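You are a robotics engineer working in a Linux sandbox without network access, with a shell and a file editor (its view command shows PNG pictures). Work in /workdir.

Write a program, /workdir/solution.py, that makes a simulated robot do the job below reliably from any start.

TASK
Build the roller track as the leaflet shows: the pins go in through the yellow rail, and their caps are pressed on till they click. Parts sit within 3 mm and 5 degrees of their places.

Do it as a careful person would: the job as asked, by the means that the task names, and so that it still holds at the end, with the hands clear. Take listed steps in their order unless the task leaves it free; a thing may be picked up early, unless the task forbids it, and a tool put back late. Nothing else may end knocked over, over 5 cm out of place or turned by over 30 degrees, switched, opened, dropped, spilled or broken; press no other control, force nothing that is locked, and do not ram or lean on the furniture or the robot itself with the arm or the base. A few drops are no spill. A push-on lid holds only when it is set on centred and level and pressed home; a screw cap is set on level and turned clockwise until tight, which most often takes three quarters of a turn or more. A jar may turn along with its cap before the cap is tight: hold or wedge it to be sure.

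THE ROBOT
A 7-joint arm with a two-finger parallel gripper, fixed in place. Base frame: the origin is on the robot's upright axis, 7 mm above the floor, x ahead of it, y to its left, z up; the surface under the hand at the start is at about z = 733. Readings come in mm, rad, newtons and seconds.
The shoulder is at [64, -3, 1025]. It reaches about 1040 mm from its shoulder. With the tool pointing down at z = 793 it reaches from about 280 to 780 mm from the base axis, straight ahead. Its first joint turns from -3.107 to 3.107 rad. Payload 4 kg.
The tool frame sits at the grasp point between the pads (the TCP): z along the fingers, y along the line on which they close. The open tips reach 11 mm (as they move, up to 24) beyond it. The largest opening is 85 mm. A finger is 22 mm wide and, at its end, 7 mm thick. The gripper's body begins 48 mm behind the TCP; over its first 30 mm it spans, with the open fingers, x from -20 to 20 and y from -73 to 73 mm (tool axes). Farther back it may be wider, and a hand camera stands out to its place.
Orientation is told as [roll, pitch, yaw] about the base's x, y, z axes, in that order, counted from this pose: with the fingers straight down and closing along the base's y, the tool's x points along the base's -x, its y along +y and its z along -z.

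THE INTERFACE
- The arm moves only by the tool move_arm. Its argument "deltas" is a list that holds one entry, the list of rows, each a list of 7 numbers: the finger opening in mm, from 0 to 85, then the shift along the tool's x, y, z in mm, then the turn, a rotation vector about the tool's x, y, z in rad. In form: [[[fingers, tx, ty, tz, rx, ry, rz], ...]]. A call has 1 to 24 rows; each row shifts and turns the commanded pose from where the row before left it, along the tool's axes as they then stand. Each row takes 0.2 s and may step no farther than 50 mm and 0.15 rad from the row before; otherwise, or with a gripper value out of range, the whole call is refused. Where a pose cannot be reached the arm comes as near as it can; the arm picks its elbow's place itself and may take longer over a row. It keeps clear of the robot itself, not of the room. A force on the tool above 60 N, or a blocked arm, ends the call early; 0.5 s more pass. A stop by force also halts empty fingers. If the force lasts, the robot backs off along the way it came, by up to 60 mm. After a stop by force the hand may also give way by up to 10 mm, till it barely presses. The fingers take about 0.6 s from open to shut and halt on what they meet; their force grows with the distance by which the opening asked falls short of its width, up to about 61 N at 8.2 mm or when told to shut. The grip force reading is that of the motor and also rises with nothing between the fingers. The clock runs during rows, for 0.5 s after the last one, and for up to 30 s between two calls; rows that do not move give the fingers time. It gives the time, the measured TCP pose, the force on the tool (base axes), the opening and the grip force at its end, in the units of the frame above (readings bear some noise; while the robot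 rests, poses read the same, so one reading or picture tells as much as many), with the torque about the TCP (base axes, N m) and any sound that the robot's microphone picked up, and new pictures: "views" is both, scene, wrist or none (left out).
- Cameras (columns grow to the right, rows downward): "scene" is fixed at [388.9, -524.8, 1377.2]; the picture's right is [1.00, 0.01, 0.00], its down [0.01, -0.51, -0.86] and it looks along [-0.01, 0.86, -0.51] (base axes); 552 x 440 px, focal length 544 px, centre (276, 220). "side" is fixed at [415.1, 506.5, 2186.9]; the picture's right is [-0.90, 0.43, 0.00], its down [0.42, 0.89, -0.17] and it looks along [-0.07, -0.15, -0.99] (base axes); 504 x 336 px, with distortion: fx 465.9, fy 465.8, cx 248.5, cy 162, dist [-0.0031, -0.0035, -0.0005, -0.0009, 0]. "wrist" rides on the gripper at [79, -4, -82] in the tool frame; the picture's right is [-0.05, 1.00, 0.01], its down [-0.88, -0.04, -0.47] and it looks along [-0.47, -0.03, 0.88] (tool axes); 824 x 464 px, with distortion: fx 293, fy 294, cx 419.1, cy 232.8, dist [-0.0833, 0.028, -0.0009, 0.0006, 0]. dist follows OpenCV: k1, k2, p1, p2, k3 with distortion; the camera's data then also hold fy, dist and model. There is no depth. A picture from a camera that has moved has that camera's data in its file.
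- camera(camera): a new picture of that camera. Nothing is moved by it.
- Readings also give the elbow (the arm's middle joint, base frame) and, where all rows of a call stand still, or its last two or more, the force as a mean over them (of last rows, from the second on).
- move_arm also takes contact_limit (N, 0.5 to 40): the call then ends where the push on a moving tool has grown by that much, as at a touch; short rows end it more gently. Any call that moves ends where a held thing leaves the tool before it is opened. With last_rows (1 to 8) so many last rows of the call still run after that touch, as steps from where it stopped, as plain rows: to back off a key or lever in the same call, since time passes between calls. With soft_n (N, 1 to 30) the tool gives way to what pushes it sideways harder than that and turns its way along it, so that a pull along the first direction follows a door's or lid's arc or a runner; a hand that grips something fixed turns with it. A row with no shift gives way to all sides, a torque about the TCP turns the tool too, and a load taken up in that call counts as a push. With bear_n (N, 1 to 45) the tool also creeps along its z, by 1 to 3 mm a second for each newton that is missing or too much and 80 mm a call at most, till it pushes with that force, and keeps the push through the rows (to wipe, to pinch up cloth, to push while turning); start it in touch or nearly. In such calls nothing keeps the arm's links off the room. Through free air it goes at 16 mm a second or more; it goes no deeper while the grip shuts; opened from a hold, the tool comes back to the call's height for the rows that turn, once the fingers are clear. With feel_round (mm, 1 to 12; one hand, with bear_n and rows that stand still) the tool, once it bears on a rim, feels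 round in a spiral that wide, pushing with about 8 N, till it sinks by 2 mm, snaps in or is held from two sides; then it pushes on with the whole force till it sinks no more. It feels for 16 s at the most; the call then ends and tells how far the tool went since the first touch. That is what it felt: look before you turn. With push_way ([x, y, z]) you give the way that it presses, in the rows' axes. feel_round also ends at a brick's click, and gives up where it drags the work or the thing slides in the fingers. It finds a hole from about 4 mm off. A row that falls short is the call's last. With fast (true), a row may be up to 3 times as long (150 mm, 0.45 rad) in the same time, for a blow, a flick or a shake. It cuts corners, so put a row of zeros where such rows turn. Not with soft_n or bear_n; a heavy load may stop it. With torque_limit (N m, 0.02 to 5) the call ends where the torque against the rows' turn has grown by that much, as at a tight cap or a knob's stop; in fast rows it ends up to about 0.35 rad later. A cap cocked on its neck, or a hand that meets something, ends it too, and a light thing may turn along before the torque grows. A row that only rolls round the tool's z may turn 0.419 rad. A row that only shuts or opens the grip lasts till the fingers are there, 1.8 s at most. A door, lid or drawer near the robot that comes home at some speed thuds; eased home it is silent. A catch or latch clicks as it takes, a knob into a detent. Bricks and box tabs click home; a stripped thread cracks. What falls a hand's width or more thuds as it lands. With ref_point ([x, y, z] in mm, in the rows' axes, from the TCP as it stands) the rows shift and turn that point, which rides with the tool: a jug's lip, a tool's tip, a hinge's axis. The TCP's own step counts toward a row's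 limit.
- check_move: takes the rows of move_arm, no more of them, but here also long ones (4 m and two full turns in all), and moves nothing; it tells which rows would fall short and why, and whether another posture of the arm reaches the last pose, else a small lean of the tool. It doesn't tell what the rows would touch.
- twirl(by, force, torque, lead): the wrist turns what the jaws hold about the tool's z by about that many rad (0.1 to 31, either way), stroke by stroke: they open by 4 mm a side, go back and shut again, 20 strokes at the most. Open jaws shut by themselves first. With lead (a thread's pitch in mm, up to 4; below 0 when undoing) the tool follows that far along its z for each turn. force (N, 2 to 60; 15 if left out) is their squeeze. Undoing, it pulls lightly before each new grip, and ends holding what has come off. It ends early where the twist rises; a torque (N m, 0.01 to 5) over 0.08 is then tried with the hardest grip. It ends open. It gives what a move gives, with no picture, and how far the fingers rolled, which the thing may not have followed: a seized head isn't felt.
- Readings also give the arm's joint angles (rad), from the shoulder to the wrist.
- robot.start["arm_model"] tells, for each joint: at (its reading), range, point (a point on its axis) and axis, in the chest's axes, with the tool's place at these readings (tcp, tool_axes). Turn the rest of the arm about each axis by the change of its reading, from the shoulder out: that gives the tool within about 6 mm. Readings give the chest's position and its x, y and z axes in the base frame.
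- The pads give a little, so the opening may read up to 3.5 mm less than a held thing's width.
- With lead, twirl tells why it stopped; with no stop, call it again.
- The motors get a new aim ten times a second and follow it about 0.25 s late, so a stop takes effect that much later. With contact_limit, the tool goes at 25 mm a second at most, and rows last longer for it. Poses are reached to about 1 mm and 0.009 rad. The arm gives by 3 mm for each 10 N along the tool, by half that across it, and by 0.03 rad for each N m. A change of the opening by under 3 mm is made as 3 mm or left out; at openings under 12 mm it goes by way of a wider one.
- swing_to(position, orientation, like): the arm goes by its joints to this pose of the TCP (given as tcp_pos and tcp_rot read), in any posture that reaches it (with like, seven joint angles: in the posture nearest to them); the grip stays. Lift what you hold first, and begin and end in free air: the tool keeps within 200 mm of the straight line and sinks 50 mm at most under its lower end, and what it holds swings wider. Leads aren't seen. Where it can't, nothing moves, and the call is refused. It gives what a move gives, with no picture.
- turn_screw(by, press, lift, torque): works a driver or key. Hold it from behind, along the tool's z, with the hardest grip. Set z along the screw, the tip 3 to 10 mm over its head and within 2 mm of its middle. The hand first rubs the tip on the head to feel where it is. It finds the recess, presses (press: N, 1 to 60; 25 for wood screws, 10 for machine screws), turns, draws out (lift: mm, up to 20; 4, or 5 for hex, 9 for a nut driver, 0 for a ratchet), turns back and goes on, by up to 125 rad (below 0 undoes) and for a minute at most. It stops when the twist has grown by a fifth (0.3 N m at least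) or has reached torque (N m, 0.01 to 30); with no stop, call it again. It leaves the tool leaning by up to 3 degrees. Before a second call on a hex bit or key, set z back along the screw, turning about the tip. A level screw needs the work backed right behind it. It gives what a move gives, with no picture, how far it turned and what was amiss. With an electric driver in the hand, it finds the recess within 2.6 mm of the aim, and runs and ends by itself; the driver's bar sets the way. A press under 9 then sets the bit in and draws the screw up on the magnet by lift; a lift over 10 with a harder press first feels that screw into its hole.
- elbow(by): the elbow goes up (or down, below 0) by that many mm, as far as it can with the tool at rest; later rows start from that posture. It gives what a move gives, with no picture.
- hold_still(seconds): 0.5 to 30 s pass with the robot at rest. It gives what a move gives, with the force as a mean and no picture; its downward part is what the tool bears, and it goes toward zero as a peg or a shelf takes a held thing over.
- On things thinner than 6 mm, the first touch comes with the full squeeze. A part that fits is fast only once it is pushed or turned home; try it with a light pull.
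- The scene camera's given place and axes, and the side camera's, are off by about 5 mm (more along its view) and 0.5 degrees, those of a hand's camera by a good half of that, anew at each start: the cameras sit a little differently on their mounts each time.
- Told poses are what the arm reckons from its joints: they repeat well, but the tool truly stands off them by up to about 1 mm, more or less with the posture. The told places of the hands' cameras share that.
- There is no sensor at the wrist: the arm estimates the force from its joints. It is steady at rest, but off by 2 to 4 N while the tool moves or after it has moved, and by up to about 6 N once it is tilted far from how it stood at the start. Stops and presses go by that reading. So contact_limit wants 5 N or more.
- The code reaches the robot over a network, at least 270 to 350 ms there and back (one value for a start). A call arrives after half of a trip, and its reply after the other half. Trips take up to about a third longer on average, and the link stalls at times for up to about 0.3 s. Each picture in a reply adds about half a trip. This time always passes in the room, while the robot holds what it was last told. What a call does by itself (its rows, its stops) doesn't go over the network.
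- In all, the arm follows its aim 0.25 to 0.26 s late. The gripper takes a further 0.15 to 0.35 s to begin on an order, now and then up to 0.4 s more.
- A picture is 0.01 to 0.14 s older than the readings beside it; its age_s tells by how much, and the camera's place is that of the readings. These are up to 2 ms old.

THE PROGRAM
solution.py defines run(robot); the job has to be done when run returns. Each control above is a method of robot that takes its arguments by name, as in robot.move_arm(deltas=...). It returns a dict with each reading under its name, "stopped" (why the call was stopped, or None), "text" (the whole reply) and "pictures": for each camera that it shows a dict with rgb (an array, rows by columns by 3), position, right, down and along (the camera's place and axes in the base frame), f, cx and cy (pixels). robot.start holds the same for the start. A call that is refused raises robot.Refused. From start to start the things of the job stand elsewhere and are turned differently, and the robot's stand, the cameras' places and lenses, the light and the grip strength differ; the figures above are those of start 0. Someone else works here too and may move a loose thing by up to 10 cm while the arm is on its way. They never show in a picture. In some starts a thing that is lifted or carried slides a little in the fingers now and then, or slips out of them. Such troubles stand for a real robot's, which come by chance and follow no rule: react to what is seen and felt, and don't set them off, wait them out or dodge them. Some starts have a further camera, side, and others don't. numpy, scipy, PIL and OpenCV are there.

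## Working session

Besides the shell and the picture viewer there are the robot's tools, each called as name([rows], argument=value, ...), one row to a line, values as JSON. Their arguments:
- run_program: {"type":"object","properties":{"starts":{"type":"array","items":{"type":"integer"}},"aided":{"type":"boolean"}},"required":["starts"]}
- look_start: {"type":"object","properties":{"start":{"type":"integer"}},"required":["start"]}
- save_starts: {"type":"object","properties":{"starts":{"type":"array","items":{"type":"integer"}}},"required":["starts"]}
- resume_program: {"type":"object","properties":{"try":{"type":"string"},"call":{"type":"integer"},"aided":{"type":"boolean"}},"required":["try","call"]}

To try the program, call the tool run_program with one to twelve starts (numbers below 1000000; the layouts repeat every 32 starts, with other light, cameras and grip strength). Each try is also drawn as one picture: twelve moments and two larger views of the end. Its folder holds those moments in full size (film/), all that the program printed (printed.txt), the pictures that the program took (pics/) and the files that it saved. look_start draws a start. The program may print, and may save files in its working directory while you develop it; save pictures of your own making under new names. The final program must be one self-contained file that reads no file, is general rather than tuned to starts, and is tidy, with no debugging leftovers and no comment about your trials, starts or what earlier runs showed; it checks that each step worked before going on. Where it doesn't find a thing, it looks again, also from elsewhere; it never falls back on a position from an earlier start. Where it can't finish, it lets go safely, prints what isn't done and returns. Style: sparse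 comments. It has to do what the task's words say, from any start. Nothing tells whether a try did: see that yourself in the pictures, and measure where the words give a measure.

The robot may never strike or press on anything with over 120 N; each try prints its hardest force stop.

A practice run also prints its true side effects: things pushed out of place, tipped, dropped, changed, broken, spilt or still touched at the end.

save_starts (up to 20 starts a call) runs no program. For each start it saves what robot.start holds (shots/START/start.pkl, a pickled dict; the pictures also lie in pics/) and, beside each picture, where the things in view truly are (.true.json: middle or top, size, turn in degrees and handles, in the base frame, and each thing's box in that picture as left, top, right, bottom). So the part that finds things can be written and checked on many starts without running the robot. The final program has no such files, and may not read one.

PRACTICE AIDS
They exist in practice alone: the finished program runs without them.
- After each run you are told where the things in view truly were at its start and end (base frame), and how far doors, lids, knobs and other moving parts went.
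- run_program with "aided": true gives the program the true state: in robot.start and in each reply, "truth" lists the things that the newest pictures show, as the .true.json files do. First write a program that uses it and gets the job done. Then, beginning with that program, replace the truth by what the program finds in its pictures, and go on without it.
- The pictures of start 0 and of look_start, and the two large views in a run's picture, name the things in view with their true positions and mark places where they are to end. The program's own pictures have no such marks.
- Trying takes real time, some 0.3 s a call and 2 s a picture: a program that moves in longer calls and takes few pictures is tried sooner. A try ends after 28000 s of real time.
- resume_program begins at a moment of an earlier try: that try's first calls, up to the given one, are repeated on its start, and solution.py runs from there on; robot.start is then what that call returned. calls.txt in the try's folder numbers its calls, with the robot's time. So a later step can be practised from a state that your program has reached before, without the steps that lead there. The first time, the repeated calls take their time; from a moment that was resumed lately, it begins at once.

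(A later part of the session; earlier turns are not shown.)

```bash
cd /workdir && ls && wc -l src/*.py && cat build.py logger.py && cat runs/016_start0/notes.txt
```

```text
body.py
build.py
cal.pkl
camlib.py
common0.py
dev.py
lib0.py
logger.py
mont.py
o1.txt
pics
runs
shots
solution.py
spot.pkl
src
start0
summ.py
t1.py
t10.py
t11.py
t12.py
t2.py
t3.py
t4.py
t5.py
t6.py
t7.py
t8.py
t9.py
v
x1.py
  212 src/a_base.py
  137 src/b_frame.py
  166 src/c_parts.py
   50 src/c_tall.py
  126 src/d_arm.py
  418 src/e_job.py
 1109 total
import glob,sys
src=''.join(open(f).read() for f in sorted(glob.glob('/workdir/src/*.py')))
for f in sys.argv[1:]: src+='\n\n'+open(f).read()
open('/workdir/solution.py','w').write(src); compile(src,'s','exec')
import pickle, traceback, time as _time
np.set_printoptions(suppress=True,precision=2,linewidth=200)
KN={'mean force','time','tcp_pos','tcp_rot','contact_force','torque','gripper_width','gripper_force','stopped','text','pictures','joint angles','elbow','chest position','chest axes','truth',"joints allow a turn about the tool's z of",'stops so far','_call','_tag'}
class Logged:
    def __init__(s,r): s.r=r; s.log=[r.start]; s.start=r.start; s.Refused=r.Refused
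    def __getattr__(s,n):
        def f(**k):
            L=getattr(s.r,n)(**k)
            L['_call']=(n,k); L['_tag']='>'.join(fr.name for fr in traceback.extract_stack()[-7:-1] if fr.filename.endswith('solution.py') and fr.name not in('run','follow','<module>'))
            s.log.append(L)
            x={a:b for a,b in L.items() if a not in KN}
            if x or L.get('stopped'): note('  !!',L['_tag'],str(L.get('stopped'))[:90],str(x)[:200] if x else '')
            return L
        return f
def _f(a):
    if isinstance(a,(float,np.floating)): return '%.2f'%a
    if isinstance(a,np.ndarray): return '['+' '.join(('%.2f' if abs(x)<3 else '%.1f')%x for x in a.ravel())+']'
    if isinstance(a,(list,tuple)): return '('+' '.join(map(_f,a))+')'
    return str(a)
def note(*a):
    open('notes.txt','a').write('#%d '%(len(LOG)-1)+' '.join(map(_f,a))+'\n')
_run=run
def run(robot):
    global LOG
    r=Logged(robot); LOG=r.log
    try: _run(r)
    finally:
        print('calls',len(r.log),'pics',sum(len(l.get('pictures') or {}) for l in r.log),'time',r.log[-1].get('time'),'cpu',round(_time.process_time()))
        pickle.dump(r.log,open('log.pkl','wb'))
#11   !! build>find_frame>view_from>travel>raise_elbow None {'out of reach, approached as far as the arm can': 'row 1'}
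#16 frame [373.3 314.1 776.9 0.81 0.93 0.36 -0.08 0.06 -0.00 -0.00 -0.00] 0.94
#29 guesses roller ((0.24 [92.4 539.3 767.6]) (0.24 [144.4 567.3 767.6]) (0.23 [194.4 593.3 767.6]) (0.28 [242.5 627.8 767.6]) (0.19 [236.0 487.1 767.6]) (0.15 [198.4 333.3 767.6]))
#33 seen roller (([90.6 543.0 767.0 2.06 -0.00 0.93] 0.77) ([141.1 570.1 768.0 2.06 0.02 0.93] 0.76) ([192.0 597.0 767.9 2.07 0.01 0.93] 0.81) ([208.2 426.1 755.3 1.28 -0.01 0.93] 0.37))
#35 pick roller [90.5 543.2 767.4 2.06 0.01 0.93] 0.78 [-0.04 0.10 0.00] 0.83
#39 grip 31.60 31.55 36.10 [0.12 0.02 -0.23] [-0.64 -0.26 0.50]
#44 hold roller [0.72 0.06 -0.17] [-0.00 0.01] 0.87 same [0.70 0.18 0.00] [-0.01 0.01] 0.84
#44 local [0.52 -0.56 -0.16] 0.81
#49 lowered 0 [84.1 0.09 -1.11] [-2.79 -1.57 0.40]
#52 home roller 3 [0.26 0.31 0.00] 0.72
#57 seen roller (([243.7 624.2 767.2 2.07 0.01 0.93] 0.82) ([192.8 597.3 767.2 2.06 0.01 0.93] 0.76) ([141.8 570.3 766.9 2.06 0.00 0.93] 0.79) ([225.6 463.3 753.8 1.02 0.01 0.93] 0.40))
#59 pick roller [141.8 570.3 767.0 2.06 0.00 0.93] 0.79 [0.02 -0.10 0.00] 0.77
#65 grip 31.20 31.55 36.20 [0.01 -0.31 -0.04] [-0.19 -0.84 -0.28]
#70 hold roller [0.04 0.12 0.45] [-0.00 0.01] 0.88 same [0.06 -0.13 0.00] [-0.00 0.00] 0.79
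#70 local [0.06 -0.61 -0.19] 0.85
#72 lowered 0 [27.6 0.44 -1.34] [-2.86 -1.36 -1.10]
#75 home roller 2 [0.10 0.68 0.00] 0.66
#80 seen roller (([243.7 624.2 767.5 2.06 0.01 0.93] 0.76) ([193.0 596.8 766.4 2.06 -0.01 0.93] 0.77) ([244.2 477.1 744.7 1.86 0.01 0.93] 0.34))
#82 pick roller [192.9 596.9 766.6 2.06 -0.00 0.93] 0.76 [0.01 0.02 0.00] 0.77
#88 grip 31.60 31.55 36.70 [-0.46 -0.39 -0.61] [-0.26 -1.17 -0.24]
#93 hold roller [0.09 0.87 1.00] [-0.00 0.02] 0.85 same [0.13 0.37 0.00] [-0.00 -0.01] 0.79
#93 local [-0.19 -0.38 -0.11] 0.79
#98 lowered 0 [-28.1 0.47 -2.15] [-0.42 0.29 -0.20]
#101 home roller 1 [-0.05 1.39 0.00] 0.63
#106 seen roller (([243.6 623.9 767.1 2.06 0.00 0.93] 0.74))
#108 pick roller [243.4 623.8 767.4 2.06 0.01 0.93] 0.69 [-0.04 -0.02 0.00] 0.69
#112 grip 31.60 31.55 36.40 [0.14 0.40 0.11] [-0.13 -2.71 -1.04]
#117 hold roller [0.53 0.65 0.05] [0.00 0.01] 0.87 same [0.53 0.59 0.00] [0.00 0.01] 0.87
#117 local [-0.17 -0.43 -0.19] 0.74
#122 lowered 0 [-84.1 0.78 -1.45] [-1.25 1.30 -1.00]
#125 home roller 0 [-0.57 1.19 0.00] 0.64
#125 guesses pin ((0.22 [600.3 116.0 761.1]) (0.26 [636.3 150.0 761.1]) (0.28 [672.3 182.0 761.1]) (0.27 [708.3 216.0 761.1]) (0.15 [384.2 551.1 761.1]))
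#130 seen pin (([635.5 151.7 760.1 2.32 0.01 0.93] 0.69) ([673.7 184.9 755.3 2.32 0.01 0.93] 0.82) ([600.0 118.7 760.5 2.32 0.01 0.93] 0.86) ([706.5 218.0 759.7 2.31 -0.01 0.93] 0.88))
#132 pick pin [599.6 119.2 761.4 2.32 0.01 0.93] 0.81 [-0.15 -0.02 0.00] 0.80
#138 grip 20.40 20.42 60.70 [0.24 0.53 0.20] [0.40 -1.76 1.51]
#143 hold pin [-0.35 0.37 0.66] [0.00 0.02] 0.86 same [-0.33 -0.26 0.00] [0.00 -0.00] 0.87
#143 local [-0.23 -0.19 0.00] 0.83
#148 pin in 99.99 [0.32 -1.49 -3.4]
#155 pushed 0.83 [-2.34 -7.1 -2.10]
#157 home pin 3 [0.00 0.00 0.00] 0.00
#162 seen pin (([670.2 186.3 759.6 2.33 0.01 0.93] 0.62) ([706.2 219.9 758.5 2.31 -0.01 0.93] 0.65) ([634.8 153.0 758.6 2.32 -0.02 0.93] 0.85))
#164 pick pin [634.9 152.8 759.3 2.32 -0.02 0.93] 0.74 [-0.30 -0.06 0.00] 0.75
#170 grip 20.40 20.42 60.10 [-0.03 0.15 -0.73] [-0.21 -1.27 -0.36]
#175 hold pin [-0.11 -0.39 1.82] [0.00 0.03] 0.82 same [-0.07 -0.15 0.00] [0.00 -0.01] 0.61
#175 local [-0.13 -0.01 0.06] 0.66
#179   !! build>insert_pin stopped in row 7: the force on the tool changed by as much as was asked; the commanded pos {'stopped in row 7': "the force on the tool changed by as much as was asked; the commanded pose now lies on the row's line, as far along as the tool got"}
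#179 pin in 91.36 [-0.32 -1.83 -4.4]
#186 pushed 0.60 [-2.03 -9.3 0.60]
#188 home pin 2 [0.00 0.00 0.00] 0.00
#193 seen pin (([705.7 219.3 759.8 2.32 0.01 0.93] 0.76) ([670.2 185.9 758.6 2.32 -0.02 0.93] 0.87))
#195 pick pin [670.5 185.7 761.2 2.32 0.00 0.93] 0.82 [0.01 0.05 0.00] 0.78
#201 grip 20.40 20.42 60.30 [-0.91 0.56 0.08] [-0.92 -0.24 0.26]
#206 hold pin [0.08 0.13 0.59] [0.00 0.01] 0.83 same [0.05 0.21 0.00] [0.00 0.00] 0.81
#206 local [0.38 -0.04 0.10] 0.69
#211   !! build>insert_pin stopped in row 7: the force on the tool changed by as much as was asked; the commanded pos {'stopped in row 7': "the force on the tool changed by as much as was asked; the commanded pose now lies on the row's line, as far along as the tool got"}
#211 pin in 91.53 [-1.21 -0.33 -3.3]
#218 pushed 0.31 [-0.76 -9.6 -1.00]
#220 home pin 1 [0.00 0.00 0.00] 0.00
#225 seen pin (([705.8 219.2 759.0 2.32 -0.01 0.93] 0.89))
#227 pick pin [705.9 219.0 760.5 2.32 -0.00 0.93] 0.80 [-0.28 0.14 0.00] 0.67
#233 grip 20.00 20.42 60.90 [0.11 0.65 0.41] [-1.48 -1.62 -0.07]
#238 hold pin [-0.25 -0.03 1.28] [0.01 0.01] 0.83 same [-0.15 0.13 0.00] [0.00 -0.01] 0.61
#238 local [-0.18 -0.02 0.14] 0.75
#243 pin in 100.04 [-1.24 -1.60 -3.9]
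#250 pushed 0.66 [-0.57 -10.2 -0.40]
#252 home pin 0 [0.00 0.00 0.00] 0.00
#252 guesses cap ((0.45 [204.8 341.9 766.7]) (0.42 [213.2 392.1 766.7]) (0.42 [227.2 436.1 766.7]) (0.42 [238.8 481.9 766.7]))
#257 seen cap (([201.3 342.4 764.7 2.85 0.00 0.93] 0.84) ([228.3 434.0 766.2 2.85 -0.00 0.93] 0.91) ([214.8 388.2 765.9 2.87 0.01 0.93] 0.94) ([241.3 479.7 766.9 -0.27 -0.01 0.93] 0.74))
#259 pick cap [201.0 342.4 765.2 -0.28 0.01 0.93] 0.79 [-0.02 -0.08 0.00] 0.83
#265 grip 20.40 20.42 61.30 [0.26 0.79 0.93] [-0.26 -0.27 -0.57]
#270 hold cap [-0.09 1.03 -0.28] [-0.00 0.03] 0.91 same [-0.04 0.81 0.00] [-0.00 0.01] 0.88
#270 local [0.24 0.23 0.02] 0.87
#276 over [-0.21 -0.46 0.97] [-0.46 -0.54 -1.18]
#277 rests [0.14 -0.40 -0.53] [-0.86 -0.33 5.4]
#278 level [0.22 0.03 -1.24] [-1.72 -2.89 3.6]
#281 rock 0 cmd 0.70 now [0.70 -0.34 0.49] gap 4.97 [-16.3 -2.37 4.7] [-14.6 -1.28 4.5] 20.40
#284 rock 1 cmd 1.70 now [-0.80 -2.37 1.21] gap 2.79 [10.8 0.11 -4.0] [11.3 0.74 -4.1] 20.40
#287 rock 2 cmd 3.80 now [0.44 -3.1 0.34] gap 2.03 [-16.8 0.05 5.9] [-14.7 1.78 5.3] 20.40
#290 rock 3 cmd 4.50 now [-0.94 -3.3 0.78] gap 1.79 [11.0 1.77 -1.70] [11.1 1.26 -3.1] 20.40
#293 rock 4 cmd 4.70 now [0.50 -3.1 0.37] gap 1.96 [-16.2 2.17 7.1] [-16.3 1.65 6.4] 20.40
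#296 rock 5 cmd 4.50 now [-1.04 -3.1 0.81] gap 1.95 [9.9 1.64 -2.87] [9.8 1.88 -3.2] 20.40
#299 rock 6 cmd 4.50 now [0.63 -3.1 0.48] gap 2.02 [-18.7 0.15 7.9] [-19.6 3.2 7.5] 20.40
#302 rock 7 cmd 4.50 now [-0.90 -3.2 0.81] gap 1.88 [15.4 2.22 -6.3] [14.7 3.4 -5.5] 20.40
#305   !! build>press_cap>rock_on None {'heard': 'snap'}
#305 rock 8 cmd 4.60 now [0.71 -3.5 0.47] gap 1.51 [-23.0 0.52 9.5] [-23.2 1.64 9.9] 20.40
#306 rocked [-0.24 -3.9 0.38] [-1.37 1.35 1.25]
#309 home cap 3 [0.55 -0.80 0.00] 0.78
#314 seen cap (([214.8 389.0 765.5 2.86 -0.01 0.93] 0.95) ([241.9 480.9 765.6 2.84 -0.01 0.93] 0.91) ([228.5 434.9 765.7 2.85 -0.01 0.93] 0.93))
#316 pick cap [214.9 389.1 766.2 2.86 -0.01 0.93] 0.88 [-0.09 0.21 0.00] 0.84
#321 grip 20.40 20.42 60.60 [-0.22 0.00 0.28] [0.09 -1.90 -0.48]
#326 hold cap [0.31 0.32 -0.29] [0.00 -0.00] 0.90 same [0.24 0.55 0.00] [0.00 0.00] 0.90
#326 local [0.01 -0.41 -0.16] 0.97
#329 over [0.08 -0.20 1.29] [0.32 1.29 -1.53]
#330 rests [0.22 -0.34 -0.51] [-1.94 0.38 5.7]
#331 level [0.29 -0.39 -0.08] [-4.0 -0.89 6.2]
#334 rock 0 cmd 0.70 now [0.58 -0.30 0.42] gap 4.50 [-15.2 -0.72 5.3] [-14.2 0.36 5.2] 20.40
#337 rock 1 cmd 1.70 now [-1.07 -1.67 0.77] gap 3.02 [12.3 0.54 -3.1] [10.7 0.89 -2.14] 20.40
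#340 rock 2 cmd 3.10 now [0.45 -3.5 0.12] gap 1.00 [-16.6 -1.48 7.0] [-13.8 -0.31 4.9] 20.40
#343   !! build>press_cap>rock_on None {'heard': 'snap'}
#343 rock 3 cmd 4.90 now [-0.81 -4.5 0.88] gap -0.02 [12.5 -0.40 -4.2] [12.8 4.0 -3.6] 20.40
#344 rocked [0.11 -4.9 0.20] [-0.88 0.02 0.81]
#347 home cap 2 [0.15 -1.29 0.00] 0.97
#352 seen cap (([230.0 435.3 764.7 2.87 -0.00 0.93] 0.81) ([244.1 481.9 762.7 -0.29 0.03 0.93] 0.85))
#354 pick cap [229.9 435.1 765.0 2.86 0.00 0.93] 0.81 [-0.09 -0.18 0.00] 0.89
#360 grip 20.40 20.42 60.60 [0.20 0.08 0.19] [-0.23 -0.96 -0.34]
#366 hold cap [-0.12 1.22 0.24] [-0.00 0.03] 0.90 same [0.10 -0.14 0.00] [0.00 0.00] 0.23
#366 local [0.06 0.34 -0.02] 0.87
#370 over [0.09 0.47 1.81] [0.00 1.05 -0.45]
#371 rests [-0.05 0.47 -0.49] [-2.09 0.11 7.5]
#372 level [-0.14 -0.09 -1.04] [-3.9 -2.78 6.3]
#375 rock 0 cmd 0.70 now [0.69 -0.80 0.18] gap 4.21 [-12.8 -0.66 5.2] [-13.7 0.49 4.2] 20.40
#378 rock 1 cmd 2.20 now [-0.87 -2.58 0.68] gap 2.29 [10.0 0.15 -1.88] [11.5 1.12 -4.1] 20.40
#381 rock 2 cmd 4.00 now [0.37 -2.95 0.29] gap 1.89 [-13.5 -0.63 5.7] [-11.5 0.27 4.2] 20.40
#384 rock 3 cmd 4.40 now [-1.00 -3.2 0.58] gap 1.66 [12.0 -0.09 -1.90] [12.4 3.7 -4.8] 20.40
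#387 rock 4 cmd 4.60 now [0.54 -3.1 0.32] gap 1.73 [-13.1 1.97 6.4] [-13.7 2.65 6.7] 20.40
#390   !! build>press_cap>rock_on None {'heard': 'snap'}
#390 rock 5 cmd 4.50 now [-0.96 -3.9 0.46] gap 0.84 [12.2 2.35 -2.41] [12.2 4.1 -3.9] 20.80
#391 rocked [0.15 -4.1 0.08] [1.06 1.02 1.51]
#394 home cap 1 [-0.16 -0.64 0.00] 0.76
#399 seen cap (([242.0 481.9 766.5 2.86 -0.00 0.93] 0.95))
#401 pick cap [241.9 481.9 766.3 2.86 -0.00 0.93] 0.94 [0.08 -0.02 0.00] 0.95
#407 grip 20.40 20.42 61.10 [0.40 0.19 -0.62] [0.28 -1.21 0.73]
#412 hold cap [-0.04 0.42 -0.50] [-0.00 -0.00] 0.77 same [0.02 0.78 0.00] [-0.00 -0.00] 0.72
#412 local [-0.56 -0.18 -0.15] 0.76
#418 over [0.24 0.50 1.20] [-1.47 1.13 1.79]
#419 rests [0.47 0.99 -0.40] [-3.1 1.42 10.3]
#420 level [0.31 0.81 -0.28] [-3.1 -1.84 6.3]
#423 rock 0 cmd 0.70 now [0.62 -0.88 0.47] gap 5.10 [-12.2 1.07 4.5] [-11.6 0.31 4.4] 20.40
#426 rock 1 cmd 2.30 now [-1.09 -2.35 1.17] gap 3.52 [11.9 -1.40 -3.2] [11.2 -1.84 -2.84] 20.40
#429 rock 2 cmd 3.80 now [0.37 -4.3 0.30] gap 1.39 [-13.7 0.09 4.8] [-13.9 -0.66 4.5] 20.40
#432 rock 3 cmd 5.70 now [-1.04 -5.1 0.95] gap 0.58 [12.2 -0.61 -2.94] [11.1 0.55 -3.8] 20.40
#434   !! build>press_cap>rock_on None {'heard': 'snap'}
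#434 rock 4 cmd 5.80 now [0.32 -5.8 0.48] gap -0.18 [-12.9 2.24 4.4] [-12.4 2.28 3.7] 20.40
#435 rocked [-0.21 -6.0 0.28] [-0.26 -0.35 0.01]
#438 home cap 0 [-0.21 -1.10 0.00] 0.93
```

```bash
cd /workdir && cat src/a_base.py src/b_frame.py
```

```text
"""Builds the roller track: rollers into the cradles, pins through the yellow rail, caps on."""
from itertools import combinations

import cv2
import numpy as np
from scipy import ndimage
from scipy.spatial.transform import Rotation

UP = np.array([0.0, 0.0, 1.0])
FINGERS_DOWN = np.diag([-1.0, 1.0, -1.0])
TOLD_TABLE = 733.0
rad = np.radians


# ---------------------------------------------------------------- geometry

def unit(v):
    v = np.asarray(v, float)
    return v / np.maximum(np.linalg.norm(v, axis=-1, keepdims=True), 1e-9)


def turn(rotvec):
    return cv2.Rodrigues(np.asarray(rotvec, float))[0]


def level(yaw):
    return np.array([np.cos(yaw), np.sin(yaw), 0.0])


def heading(v):
    return np.arctan2(v[1], v[0])


def angle_between(a, b):
    return np.arccos(np.clip(unit(a) @ unit(b), -1, 1))


def axes_of(rpy):
    return Rotation.from_euler("xyz", rpy).as_matrix() @ FINGERS_DOWN


def rpy_of(axes):
    return Rotation.from_matrix(axes @ FINGERS_DOWN).as_euler("xyz")


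def tip_reach(opening):
    """How far the finger tips stand beyond the TCP; they swing on 57 mm links."""
    return 24.2 - 57 + np.sqrt(57 ** 2 - (opening / 2 - 5.5) ** 2)


def gripper_solids(opening):
    """Corner points of convex pieces that cover the gripper, in the tool frame."""
    tip, half = tip_reach(opening), opening / 2
    pieces = [
        [(11, half, tip), (11, half + 7.5, tip), (11, half, tip - 39), (11, half + 7.5, tip - 39)],
        [(8, half + 6, tip - 3), (8, half + 13, tip - 3), (8, half + 6, tip - 40), (8, half + 16, tip - 40)],
        [(14, half + 1, tip - 38), (20, half + 13, tip - 38), (20, half + 1, tip - 46),
         (20, 5, -76), (20, 20, -76)],
        [(14, half + 10, tip - 42), (14, half + 32, tip - 42), (14, 54 + 0.5 * half, -60), (14, 20, -70)],
        [(24, 0, -54), (24, 24, -54), (38, 0, -68), (38, 38, -68)],
    ]
    return [np.array([(sx * x, sy * y, z) for x, y, z in piece for sx in (-1, 1)], float)
            for piece in pieces for sy in (-1, 1)]


# ---------------------------------------------------------------- pictures

class View:
    """A picture with its camera. `mount` corrects the told place and axes of the hand camera."""

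    def __init__(self, reply, camera="wrist", mount=np.zeros(6)):
        pic = reply["pictures"][camera]
        self.rgb = cv2.GaussianBlur(np.asarray(pic["rgb"], np.float32), (0, 0), 0.6)
        self.focal = np.array([pic["f"], pic.get("fy", pic["f"])], float)
        self.centre = np.array([pic["cx"], pic["cy"]], float) - 0.5
        self.dist = np.array(pic.get("dist", np.zeros(5)), float)
        u, _, vt = np.linalg.svd(np.array([pic["right"], pic["down"], pic["along"]], float).T)
        self.told = np.array(pic["position"], float), u @ vt
        self.tcp, self.tool = np.array(reply["tcp_pos"], float), axes_of(reply["tcp_rot"])
        self.remount(mount)
        self.free = np.ones(self.rgb.shape[:2], np.uint8)
        if camera == "wrist":
            for solid in gripper_solids(reply["gripper_width"]):
                self.hide(solid @ self.tool.T + self.tcp, 1 if mount.any() else 9)

    def remount(self, mount):
        self.eye = self.told[0] + self.told[1] @ mount[:3]
        self.axes = self.told[1] @ turn(mount[3:])

    def as_if_mounted(self, points, mount):
        """Points that look from here as the given ones would with another mount."""
        seen = ((points - self.told[0]) @ self.told[1] - mount[:3]) @ turn(mount[3:])
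        return seen @ self.axes.T + self.eye

    def hide(self, points, margin=2):
        hull = cv2.convexHull(self.project(points).round().astype(np.int32))
        cv2.fillConvexPoly(self.free, hull, 0)
        cv2.polylines(self.free, [hull], True, 0, 2 * margin - 1)

    def project(self, points):
        q = (np.asarray(points, float) - self.eye) @ self.axes
        depth = np.maximum(q[..., 2], 0.3 * np.hypot(q[..., 0], q[..., 1]) + 1e-6)
        x, y = q[..., 0] / depth, q[..., 1] / depth
        k1, k2, p1, p2, k3 = self.dist
        r2 = np.minimum(x * x + y * y, 4.0)
        k = 1 + r2 * (k1 + r2 * (k2 + r2 * k3))
        return np.stack([x * k + 2 * p1 * x * y + p2 * (r2 + 2 * x * x),
                         y * k + p1 * (r2 + 2 * y * y) + 2 * p2 * x * y], -1) * self.focal + self.centre

    def rays(self, uv):
        matrix = np.array([[self.focal[0], 0, self.centre[0]], [0, self.focal[1], self.centre[1]], [0, 0, 1]])
        flat = cv2.undistortPoints(np.asarray(uv, float).reshape(-1, 1, 2), matrix, self.dist).reshape(-1, 2)
        return unit(np.c_[flat, np.ones(len(flat))] @ self.axes.T)

    def sees(self, uv, border=3):
        h, w = self.free.shape
        x, y = uv[..., 0].round().astype(int), uv[..., 1].round().astype(int)
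        inside = (x >= border) & (x < w - border) & (y >= border) & (y < h - border)
        return inside & (self.free[y.clip(0, h - 1), x.clip(0, w - 1)] > 0)

    def colour(self, uv):
        grid = np.asarray(uv, np.float32).reshape(len(uv), -1, 2)
        out = cv2.remap(self.rgb, grid, None, cv2.INTER_CUBIC, borderMode=cv2.BORDER_REPLICATE)
        return np.maximum(out, 0).reshape(*np.shape(uv)[:-1], 3)

    def plan(self, height, middle, half, cell):
        """The picture as a map of a level plane: colours, where it is seen, and the cells' places."""
        ticks = np.arange(-half, half + cell / 2, cell)
        x, y = np.meshgrid(middle[0] + ticks, middle[1] + ticks)
        places = np.dstack([x, y, np.full_like(x, height)])
        uv = self.project(places)
        return self.colour(uv), self.sees(uv), places


class Outline:
    """A model's visible edge points at x: how they move with x, and the colours across each of them."""

    def __init__(self, model, views, x, units, reach):
        self.reach, self.offsets = reach, np.arange(-reach, reach + 0.1, 0.5)
        across = np.arange(-reach - 0.5, reach + 0.6, 0.5)[:, None]
        nudges = 1e-3 * np.diag(units)[units > 0]
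        moves, strips = [np.zeros((0, len(nudges)))], [np.zeros((0, len(across), 3), np.float32)]
        for view in views:
            points, tangents, shown = model(x, view, True)
            uv = view.project(points)
            shown = shown & view.sees(uv)
            if shown.any():
                uv = uv[shown]
                normal = unit(view.project(points[shown] + 0.2 * tangents[shown]) - uv)[:, ::-1] * [1, -1]
                nudged = [model(x + nudge, view, False)[shown] for nudge in nudges]
                moves.append(((view.project(nudged) - uv) * normal).sum(2).T / 1e-3)
                strips.append(view.colour(uv[:, None] + normal[:, None] * across))
        self.moves, self.strips = np.vstack(moves), np.vstack(strips)

    @staticmethod
    def change(strips):
        return np.linalg.norm(strips[:, 2:] - strips[:, :-2], axis=2)

    def contrast(self):
        return self.change(self.strips) / (0.6 * np.sqrt(self.strips.mean((1, 2)) + 15))[:, None]

    def search(self, strayed):
        """The step, out of many scattered ones, that puts most points on edges of brightness and of hue."""
        hue = np.log(self.strips + 15)
        slopes = self.contrast(), self.change(hue - hue.mean(2, keepdims=True)) / 0.04
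        evidence = sum(share * (slope == ndimage.maximum_filter1d(slope, 7)) * slope ** 2 / (1 + slope ** 2)
                       for share, slope in zip((0.4, 0.6), slopes))
        random, rows, size = np.random.default_rng(0), np.arange(len(evidence)), (1200, len(strayed))
        best = np.zeros((1, len(strayed)))
        for spread, blur, keep in ((1, 4, 60), (0.35, 3, 30), (0.18, 2, 15), (0.08, 2, 1)):
            steps = np.vstack([best, np.resize(best, size) + spread * random.normal(size=size)])
            smooth = np.pad(2.5 * blur * ndimage.gaussian_filter1d(evidence, blur), ((0, 0), (1, 1)))
            columns = np.clip(2 * (steps @ self.moves.T + self.reach) + 1.5, 0, smooth.shape[1] - 1).astype(int)
            merit = smooth[rows, columns].mean(1) - 0.003 * ((steps + strayed) ** 2).sum(1)
            best = steps[np.argsort(-merit)[:keep]]
        return best[0], merit.max()

    def refine(self, strayed, shade=None):
        """The step toward the nearest edges, and the share of the points that then lie on one."""
        slope = self.contrast() if shade is None else self.change(shade(self.strips)[..., None])
        before, here, after, offsets = slope[:, :-2], slope[:, 1:-1], slope[:, 2:], self.offsets[1:-1]
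        merit = np.sqrt(here) * ((here >= before) & (here > after)) * np.exp(-0.8 * (offsets / self.reach) ** 2)
        best = np.arange(len(slope)), merit.argmax(1)
        a, b, c = before[best], here[best], after[best]
        offset = offsets[best[1]] + np.clip(0.25 * (c - a) / np.maximum(2 * b - a - c, 1e-6), -0.5, 0.5)
        trust = (merit[best] > 0) * b ** 2 / (1 + b ** 2)
        step = np.zeros(len(strayed))
        for width in np.linspace(0.7, 0.2, 5) * self.reach:
            weight = trust / (1 + ((self.moves @ step - offset) / width) ** 2) ** 2 / (0.4 * self.reach) ** 2
            weighted = self.moves.T * weight
            step = np.linalg.solve(weighted @ self.moves + np.eye(len(step)), weighted @ offset - strayed)
        return step, np.mean(trust * (np.abs(self.moves @ step - offset) < 0.8))


def fit_edges(model, views, start, slack, searches=0, shade=None):
    """Moves a model's parameters, each by about its slack, till it lies on the edges in the views.

    It gets near by scattered searches or by the edges of shade(rgb). Also returns the share of edges found.
    """
    x, slack, support = np.array(start, float), np.array(slack, float), 0.0
    stages = [(40, Outline.search, ())] * searches
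    if shade is not None:
        stages += [(reach, Outline.refine, (shade,)) for reach in (16, 14, 12, 9, 7, 5, 4)]
    stages += [(reach, Outline.refine, ()) for reach in (3, 2.5, 2, 2)]
    free = slack > 0
    for reach, method, extra in stages:
        outline = Outline(model, views, x, slack, reach)
        if len(outline.moves) < 15:
            return x, 0.0
        step, support = method(outline, (x - start)[free] / slack[free], *extra)
        x[free] += step * slack[free]
    return x, support


def tint(rgb, hues, least_saturation):
    """0 to 1: how well colours lie within a range of hues (degrees) and are saturated."""
    hsv = cv2.cvtColor(np.ascontiguousarray(rgb, np.float32), cv2.COLOR_RGB2HSV)
    off = np.abs((hsv[..., 0] - np.mean(hues) + 180) % 360 - 180) - np.ptp(hues) / 2
    saturation = hsv[..., 1] * hsv[..., 2] / (hsv[..., 2] + 6)
    return np.clip(0.5 - off / 6, 0, 1) * np.clip(0.5 + (saturation - least_saturation) / 0.16, 0, 1)


def bars(yaw, cell, pieces):
    """A kernel of rectangles (along, across, length, width, weight), each averaging what it covers."""
    half = int(max(np.hypot(abs(u) + a / 2, abs(v) + b / 2) for u, v, a, b, _ in pieces) / cell) + 1
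    x, y = np.meshgrid(*[np.arange(-half, half + 1) * cell] * 2)
    along, across = x * np.cos(yaw) + y * np.sin(yaw), y * np.cos(yaw) - x * np.sin(yaw)
    kernel = np.zeros(x.shape, np.float32)
    for u, v, length, width, weight in pieces:
        cover = (np.clip(0.5 + (length / 2 - np.abs(along - u)) / cell, 0, 1)
                 * np.clip(0.5 + (width / 2 - np.abs(across - v)) / cell, 0, 1))
        kernel += weight * cover / cover.sum()
    return kernel


def sweep(image, yaw, cell, pieces):
    return cv2.filter2D(image.astype(np.float32), -1, bars(yaw, cell, pieces), borderType=cv2.BORDER_CONSTANT)


# ---------------------------------------------------------------- the frame

class Frame:
    """Middle of the holes, heading and size. `along` follows the rails, `across` runs yellow to blue."""
    PITCH, HALF_LENGTH, HALF_WIDTH, RAIL, TOP, BORE, HEIGHT = 56, 115, 46, 5, 12, 7.5, 46

    def __init__(self, x):
        self.x = np.array(x[:5], float)
        self.middle, self.yaw, self.scale = self.x[:3], x[3], x[4]
        self.along, self.across = level(self.yaw), level(self.yaw + np.pi / 2)
        self.axes = np.array([self.along, self.across, UP])
        self.table = x[2] - self.HEIGHT * self.scale

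    def seat(self, index, across=0.0):
        return self.middle + self.scale * ((index - 1.5) * self.PITCH * self.along + across * self.across)

    def local(self, points):
        return (points - self.middle) @ self.axes.T / self.scale

    def world(self, points):
        return self.middle + self.scale * np.asarray(points, float) @ self.axes

    def hides(self, points, eye):
        """Which points lie behind a rail."""
        points, eye = self.local(points), self.local(eye)
        hidden = np.zeros(len(points), bool)
        for v in np.outer([-1, 1], [self.HALF_WIDTH, self.HALF_WIDTH - self.RAIL]).ravel():
            share = (v - points[:, 1:2]) / (eye[1] - points[:, 1:2] + 1e-9)
            u, _, z = (points + share * (eye - points)).T
            hidden |= (np.abs(share[:, 0] - 0.5) < 0.5) & (np.abs(u) < self.HALF_LENGTH) & (z < self.TOP + 1)
        return hidden

    def distance(self, points):
        return (np.abs(self.local(points) + [0, 0, 40]) - [self.HALF_LENGTH, self.HALF_WIDTH, 57]).max(-1) * self.scale


def frame_outline():
    """Points on the rails' edges with their two faces' normals, and on the rims of the holes."""
    x, y, z = np.eye(3)
    lines, rims = [], []
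    for side in (-1, 1):
        middle = side * (Frame.HALF_WIDTH - Frame.RAIL / 2)
        for face in (-1, 1):
            v = middle + face * Frame.RAIL / 2
            lines += [((u, v, Frame.TOP), z, face * y) for u in np.linspace(-113, 113, 40)]
            lines += [((end * Frame.HALF_LENGTH, v, h), end * x, face * y)
                      for end in (-1, 1) for h in np.linspace(10, -26, 12)]
        lines += [((end * Frame.HALF_LENGTH, middle + v, Frame.TOP), z, end * x) for end in (-1, 1) for v in (-1, 1)]
        for u in (np.arange(4) - 1.5) * Frame.PITCH:
            for a in np.linspace(0, 2 * np.pi, 16, endpoint=False):
                rims += [((u + r * np.cos(a), middle + v, r * np.sin(a)), (-np.sin(a), 0, np.cos(a)), (u, middle, 0))
                         for v, r in HOLE_RINGS]
    return np.array(lines).transpose(1, 0, 2), np.array(rims).transpose(1, 0, 2)


HOLE_RINGS = [(-2.5, Frame.BORE + 1), (-1.5, Frame.BORE), (1.5, Frame.BORE), (2.5, Frame.BORE + 1)]
FRAME_LINES, FRAME_RIMS = frame_outline()


def frame_model(empty=range(4)):
    """Edge model of the frame with the holes of its empty seats; x[5:], if given, is the camera's mount."""
    (corners, face_a, face_b), (rims, round_rims, middles) = FRAME_LINES, FRAME_RIMS
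    outline = np.vstack([corners, rims])

    def model(x, view, full):
        frame = Frame(x)
        points = frame.world(outline)
        if len(x) > 5:
            points = view.as_if_mounted(points, x[5:])
        if not full:
            return points
        eye = frame.local(view.eye)
        shown = (((eye - corners) * face_a).sum(1) > 0) != (((eye - corners) * face_b).sum(1) > 0)
        rays = unit(rims - eye)
        clear = (np.abs(rays[:, 1]) > 0.42) & np.isin(np.round(middles[:, 0] / Frame.PITCH + 1.5), list(empty))
        for v, r in HOLE_RINGS:
            through = rims - middles + rays * ((middles - rims)[:, 1:2] + v) / (rays[:, 1:2] + 1e-9)
            clear &= np.hypot(through[:, 0], through[:, 2]) < r + 0.01
        return points, np.vstack([np.cross(face_a, face_b), round_rims]) @ frame.axes, np.r_[shown, clear]

    return model


def rail_colours(rgb):
    return np.stack([tint(rgb, (27, 72), 0.52), tint(rgb, (196, 255), 0.38)], -1)


def rail_shade(rgb):
    return 10 * rail_colours(rgb).max(-1)


def spot_frames(view, middle=(0, 0), half=900):
    """Guesses for a yellow and a blue wall side by side, best first."""
    cell, scale = 4.0, 0.96
    walls = np.ones(2)
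    for height in (51, 41):
        rgb, seen, places = view.plan(TOLD_TABLE + height, middle, half, cell)
        walls = np.minimum(walls, cv2.dilate(rail_colours(rgb) * seen[..., None], np.ones((3, 3))))
    best, best_yaw = np.zeros(seen.shape), np.zeros(seen.shape)
    for yaw in rad(np.arange(0, 360, 5)):
        scores = [sweep(walls[..., k], yaw, cell, [(0, v, 225, 5, 1), (135, v, 25, 8, -0.3), (-135, v, 25, 8, -0.3),
                                                   (0, -v, 225, 5, -0.5), (0, 3 * v, 225, 5, -0.5)])
                  for k, v in enumerate((-42, 42))]
        score = np.sqrt(np.maximum(scores[0], 0) * np.maximum(scores[1], 0))
        best_yaw[score > best] = yaw
        best = np.maximum(best, score)
    smooth = cv2.GaussianBlur(best, (0, 0), 1.5)
    peaks = np.argwhere((smooth == ndimage.maximum_filter(smooth, 41)) & (best > 0.4))
    return [Frame(np.r_[places[i, j, :2], TOLD_TABLE + Frame.HEIGHT * scale, best_yaw[i, j], scale])
            for i, j in sorted(peaks, key=lambda peak: -best[tuple(peak)])[:2]]
```

```bash
cd /workdir && cat src/c_parts.py src/c_tall.py
```

```text
# ---------------------------------------------------------------- the parts

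class Kind:
    """A turned part. Its profile (place on the axis, radius) ends at the end that leads when it is fitted."""

    def __init__(self, name, profile, creases, rest, opening):
        self.name, self.rest, self.opening = name, rest, opening
        self.profile = np.array(profile, float)
        self.half, self.radius = self.profile.max(0)
        normals = unit(np.diff(self.profile, axis=0))[:, ::-1] * [-1, 1]
        self.rings = np.array([(s, r, a, *normals[i - 1], *normals[i], i in creases)
                               for i, (s, r) in enumerate(self.profile) if r > 0
                               for a in np.linspace(0, 2 * np.pi, int(2.4 * r), endpoint=False)]).T
        self.sides = np.array([(s, r) for (s0, r), (s1, r1) in zip(self.profile, self.profile[1:]) if r == r1 and s1 > s0
                               for s in np.linspace(s0 + 1.5, s1 - 1.5, int(2 * np.sqrt(s1 - s0)))]).T
        self.solids = [(s0, s1, r) for (s0, r), (s1, r1) in zip(self.profile, self.profile[1:]) if r == r1 and s1 > s0]

    def model(self, x, view, full):
        """Edge model for x = middle, heading, slope, scale."""
        part = Part(self, x)
        eye = (view.eye - part.middle) / part.scale
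        toward = unit(eye - (eye @ part.axis) * part.axis)
        axes = np.array([part.axis, toward, np.cross(part.axis, toward)])
        eye = axes @ eye
        grazing = np.arccos(np.minimum(self.sides[1] / max(eye[1], 1e-6), 1))
        s, r = np.hstack([self.rings[:2], self.sides, self.sides])
        a = np.r_[self.rings[2], grazing, -grazing]
        local = np.c_[s, r * np.cos(a), r * np.sin(a)]
        points = part.middle + part.scale * local @ axes
        if not full:
            return points
        rays, n = unit(eye - local), self.rings.shape[1]
        outward = rays[:n, 1] * np.cos(a[:n]) + rays[:n, 2] * np.sin(a[:n])
        one, other = (self.rings[k] * rays[:n, 0] + self.rings[k + 1] * outward for k in (3, 5))
        crease = (self.rings[7] > 0) & (np.minimum(one, other) > 0.15)
        shown = np.r_[(one * other < 0) | crease, grazing > 0, grazing > 0]
        for distance in (0.7, 2, 4, 7, 11, 16):
            ahead = local + distance * rays
            for s0, s1, radius in self.solids:
                shown &= ~((ahead[:, 0] > s0) & (ahead[:, 0] < s1) & (np.hypot(*ahead[:, 1:].T) < radius - 0.01))
        tangents = np.c_[0 * a, -np.sin(a), np.cos(a)]
        tangents[n:] = 1, 0, 0
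        return points, tangents @ axes, shown & (np.abs((tangents * rays).sum(1)) < 0.92)


ROLLER = Kind("roller", [(-40, 0), (-40, 11), (-39, 12), (-30, 12), (-30, 16), (-29, 17), (29, 17), (30, 16),
                         (30, 12), (39, 12), (40, 11), (40, 0)], creases=(3, 8), rest=36, opening=52)
PIN = Kind("pin", [(-60, 0), (-60, 10.3), (-59.3, 11), (-44, 11), (-44, 7), (56, 7), (60, 4.5), (60, 0)],
           creases=(), rest=29, opening=36)
CAP = Kind("cap", [(-8, 0), (-8, 9.5), (-6.5, 11), (7.6, 11), (8, 10.6), (8, 7.9), (-4, 7.9), (-4, 0)],
           creases=(5,), rest=35, opening=36)


class Part:
    def __init__(self, kind, x, support=0.0):
        self.kind, self.x, self.support = kind, np.array(x, float), support
        self.middle, self.yaw, self.slope, self.scale = self.x[:3], *self.x[3:]
        self.axis = level(self.yaw) * np.cos(self.slope) + UP * np.sin(self.slope)

    def at(self, along):
        return self.middle + along * self.scale * self.axis

    def flipped(self):
        return Part.lying(self.kind, self.middle, -self.axis, self.scale, self.support)

    @staticmethod
    def lying(kind, middle, axis, scale, support=0.0):
        return Part(kind, [*middle, heading(axis), np.arcsin(np.clip(axis[2], -1, 1)), scale], support)

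    def shifted(self, change):
        """Parameters after a shift ahead, aside and up, and a change of heading and slope."""
        return self.x + np.r_[turn(self.yaw * UP) @ change[:3], change[3:], 0]

    def fitted(self, views, frame, slack=(2, 2, 2, 0.04, 0.02), searches=1):
        def model(change, view, full):
            if not full:
                return self.kind.model(self.shifted(change), view, False)
            points, tangents, shown = self.kind.model(self.shifted(change), view, True)
            return points, tangents, shown & ~frame.hides(points, view.eye)

        change, support = fit_edges(model, views, np.zeros(5), slack, searches)
        return Part(self.kind, self.shifted(change), support)

    def distance(self, points):
        along = (points - self.middle) @ self.axis
        out = np.linalg.norm(points - self.middle - along[:, None] * self.axis, axis=1)
        return np.min([np.maximum(out - r, np.maximum(s0 - along, along - s1))
                       for s0, s1, r in self.scale * np.array(self.kind.solids)], axis=0)


def pit_depth(cap, view):
    """By what share the middle of the cap's leading end is darker than the rim all round it."""
    side = level(cap.yaw + np.pi / 2)
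    a, b = np.mgrid[-14:15, -14:15][..., None] * cap.scale
    rgb = view.colour(view.project(cap.at(CAP.half) + a * side + b * np.cross(cap.axis, side)))
    red = cv2.blur(np.maximum(rgb[..., 0] - 0.7 * rgb[..., 1], 0) + 5, (3, 3))
    rim = np.min([np.rot90(np.maximum.accumulate(np.rot90(red, k)), -k) for k in range(4)], axis=0)
    return np.percentile(1 - (red / rim)[10:19, 10:19], 75)


def mouth_forward(cap, view):
    """The cap with its axis toward its mouth."""
    if (view.eye - cap.middle) @ cap.axis < 0:
        cap = cap.flipped()
    return cap if pit_depth(cap, view) > 0.11 else cap.flipped()


def redness(rgb):
    return (rgb[..., 0] - rgb[..., 1]) / (rgb[..., 0] + rgb[..., 1] + 15)


def cap_scores(rgb, cell):
    red = redness(rgb)
    beside = [sweep(red, yaw, cell, [(20, 0, 6, 14, 1)]) for yaw in rad(np.arange(0, 360, 45))]
    yield 0.0, sweep(red, 0, cell, [(0, 0, 13, 13, 1)]) - np.sort(beside, axis=0)[-2]


def roller_scores(rgb, cell):
    red, light = redness(rgb), np.log(rgb[..., 0] + 20)
    for yaw in rad(np.arange(0, 180, 10)):
        body = sweep(red, yaw, cell, [(0, 0, 52, 26, 1)] + [(0, v, 52, 7, -0.3) for v in (-25, 25)]
                     + [(u, 0, 7, 26, -0.2) for u in (-38, 38)])
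        hubs = sweep(light, yaw, cell, [(0, 0, 44, 16, 1)] + [(u, 0, 8, 16, -0.5) for u in (-34, 34)])
        yield yaw, body * np.clip(2 * hubs, 0, 1)


def pin_scores(rgb, cell):
    """Bright steel shows as grey stripes that run along the pin and end with it."""
    light = cv2.GaussianBlur(np.log(rgb[..., 2] + 20), (0, 0), 1.2 / cell)
    dy, dx = np.gradient(light, cell)
    grey = np.clip(2 - 5 * np.ptp(rgb, axis=2) / (rgb.max(2) + 10), 0, 1)
    for yaw in rad(np.arange(0, 180, 5)):
        slope = sweep(dy * np.cos(yaw) - dx * np.sin(yaw), yaw, cell, [(0, 0, 24, 2, 1)])
        rising, falling = (sweep(np.maximum(sign * slope, 0), yaw, cell, [(0, -3 * sign, 2, 8, 1)]) for sign in (1, -1))
        stripe = np.sqrt(np.maximum(np.minimum(rising, falling), 0)) * grey
        yield yaw, sweep(stripe, yaw, cell, [(0, 0, 105, 5, 1)] + [(u, 0, 20, 5, -0.35) for u in (-72, 72)])


SCORES = {ROLLER: roller_scores, PIN: pin_scores, CAP: cap_scores}


def spot(kind, view, frame, near=None):
    """Guesses (score, middle, heading) for parts of this kind, best first."""
    height, cell = frame.table + kind.rest * frame.scale, 2.0
    above = view.eye[2] - height
    rgb, seen, places = view.plan(height, view.eye if near is None else near, 1.3 * above + 60 if near is None else 130, cell)
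    best, best_yaw = np.zeros(seen.shape), np.zeros(seen.shape)
    for yaw, score in SCORES[kind](rgb, cell):
        best_yaw[score > best] = yaw
        best = np.maximum(best, score)
    best *= ndimage.binary_erosion(seen, iterations=3) & (np.linalg.norm(places - view.eye, axis=2) < 1.7 * above)
    peaks = np.argwhere((best == ndimage.maximum_filter(best, 13)) & (best > 0.13))
    return sorted(((best[i, j], places[i, j], best_yaw[i, j]) for i, j in peaks), key=lambda guess: -guess[0])


def identify(kind, guess, views, frame):
    """The part that best explains a guess from the first view: on its rest or off it, lying or standing."""
    _, middle, yaw = guess
    ways = {ROLLER: [(yaw, 0)], PIN: [(yaw, 0), (yaw + np.pi, 0)],
            CAP: [(a, 0) for a in rad([0, 45, 90, 135])] + [(0, np.pi / 2), (0, -np.pi / 2)]}[kind]
    ray = middle - views[0].eye
    places = [middle + ray * (height - kind.rest) * frame.scale / ray[2] for height in np.linspace(kind.rest, kind.radius, 3)]
    return max((Part(kind, [*place, *way, frame.scale]).fitted(views, frame, (5, 5, 3, 3 / kind.half, 0.025), 2)
                for place in places for way in ways), key=lambda part: part.support)


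# ---------------------------------------------------------------- the leaflet

def triangulate(views):
    """Places of the marks that two of the views have in common."""
    sift = cv2.SIFT_create(900)
    marks = [sift.detectAndCompute(view.rgb.mean(2).astype(np.uint8), view.free) for view in views]
    marks = [(view, view.rays([k.pt for k in keys]), codes) for view, (keys, codes) in zip(views, marks) if len(keys) > 1]
    points = [np.zeros((0, 3))]
    for (a, rays_a, codes_a), (b, rays_b, codes_b) in combinations(marks, 2):
        pairs = [(m.queryIdx, m.trainIdx) for m, n in cv2.BFMatcher().knnMatch(codes_a, codes_b, 2)
                 if m.distance < 0.85 * n.distance]
        if pairs:
            p, q, base = rays_a[np.array(pairs)[:, 0]], rays_b[np.array(pairs)[:, 1]], b.eye - a.eye
            normal = np.cross(p, q)
            spread = (normal ** 2).sum(1) + 1e-9
            depth = (np.cross(base, q) * normal).sum(1) / spread
            points.append((a.eye + p * depth[:, None])[(spread > 0.03) & (depth > 60) & (np.abs(unit(normal) @ base) < 1.5)])
    return np.vstack(points)


class Leaflet:
    """The leaning sheet and the room behind it, found as a plane of print that rises over the table."""

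    def __init__(self, views, frame):
        points = triangulate(views)
        points = points[(points[:, 2] > frame.table + 15) & (np.linalg.norm(points - frame.middle, axis=1) < 650)]
        tall = points[points[:, 2] > frame.table + 65]
        self.normals, self.limits = np.array([UP]), np.array([frame.table - 100])
        if len(tall) < 20:
            return
        a, b, c = tall[np.random.default_rng(0).integers(len(tall), size=(3, 400))]
        normals = unit(np.cross(b - a, c - a))
        votes = (np.abs(tall @ normals.T - (normals * a).sum(1)) < 3).sum(0) * (np.hypot(*normals[:, :2].T) > 0.5)
        if votes.max() < 15:
            return
        sheet = points[np.abs((points - a[votes.argmax()]) @ normals[votes.argmax()]) < 3]
        front = np.linalg.eigh(np.cov(sheet.T))[1][:, 0]
        front *= np.sign((frame.middle - sheet.mean(0)) @ front)
        side = unit(np.cross(UP, front))
        left, right = np.percentile(sheet @ side, [0.3, 99.7])
        self.normals = np.array([front, side, -side, UP])
        self.limits = np.array([np.mean(sheet @ front), right + 30, 30 - left, frame.table + 300])

    def distance(self, points):
        return (points @ self.normals.T - self.limits).max(-1)

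    def hides(self, point, eye):
        return self.distance(np.linspace(point, eye, 30)).min() < 4
```

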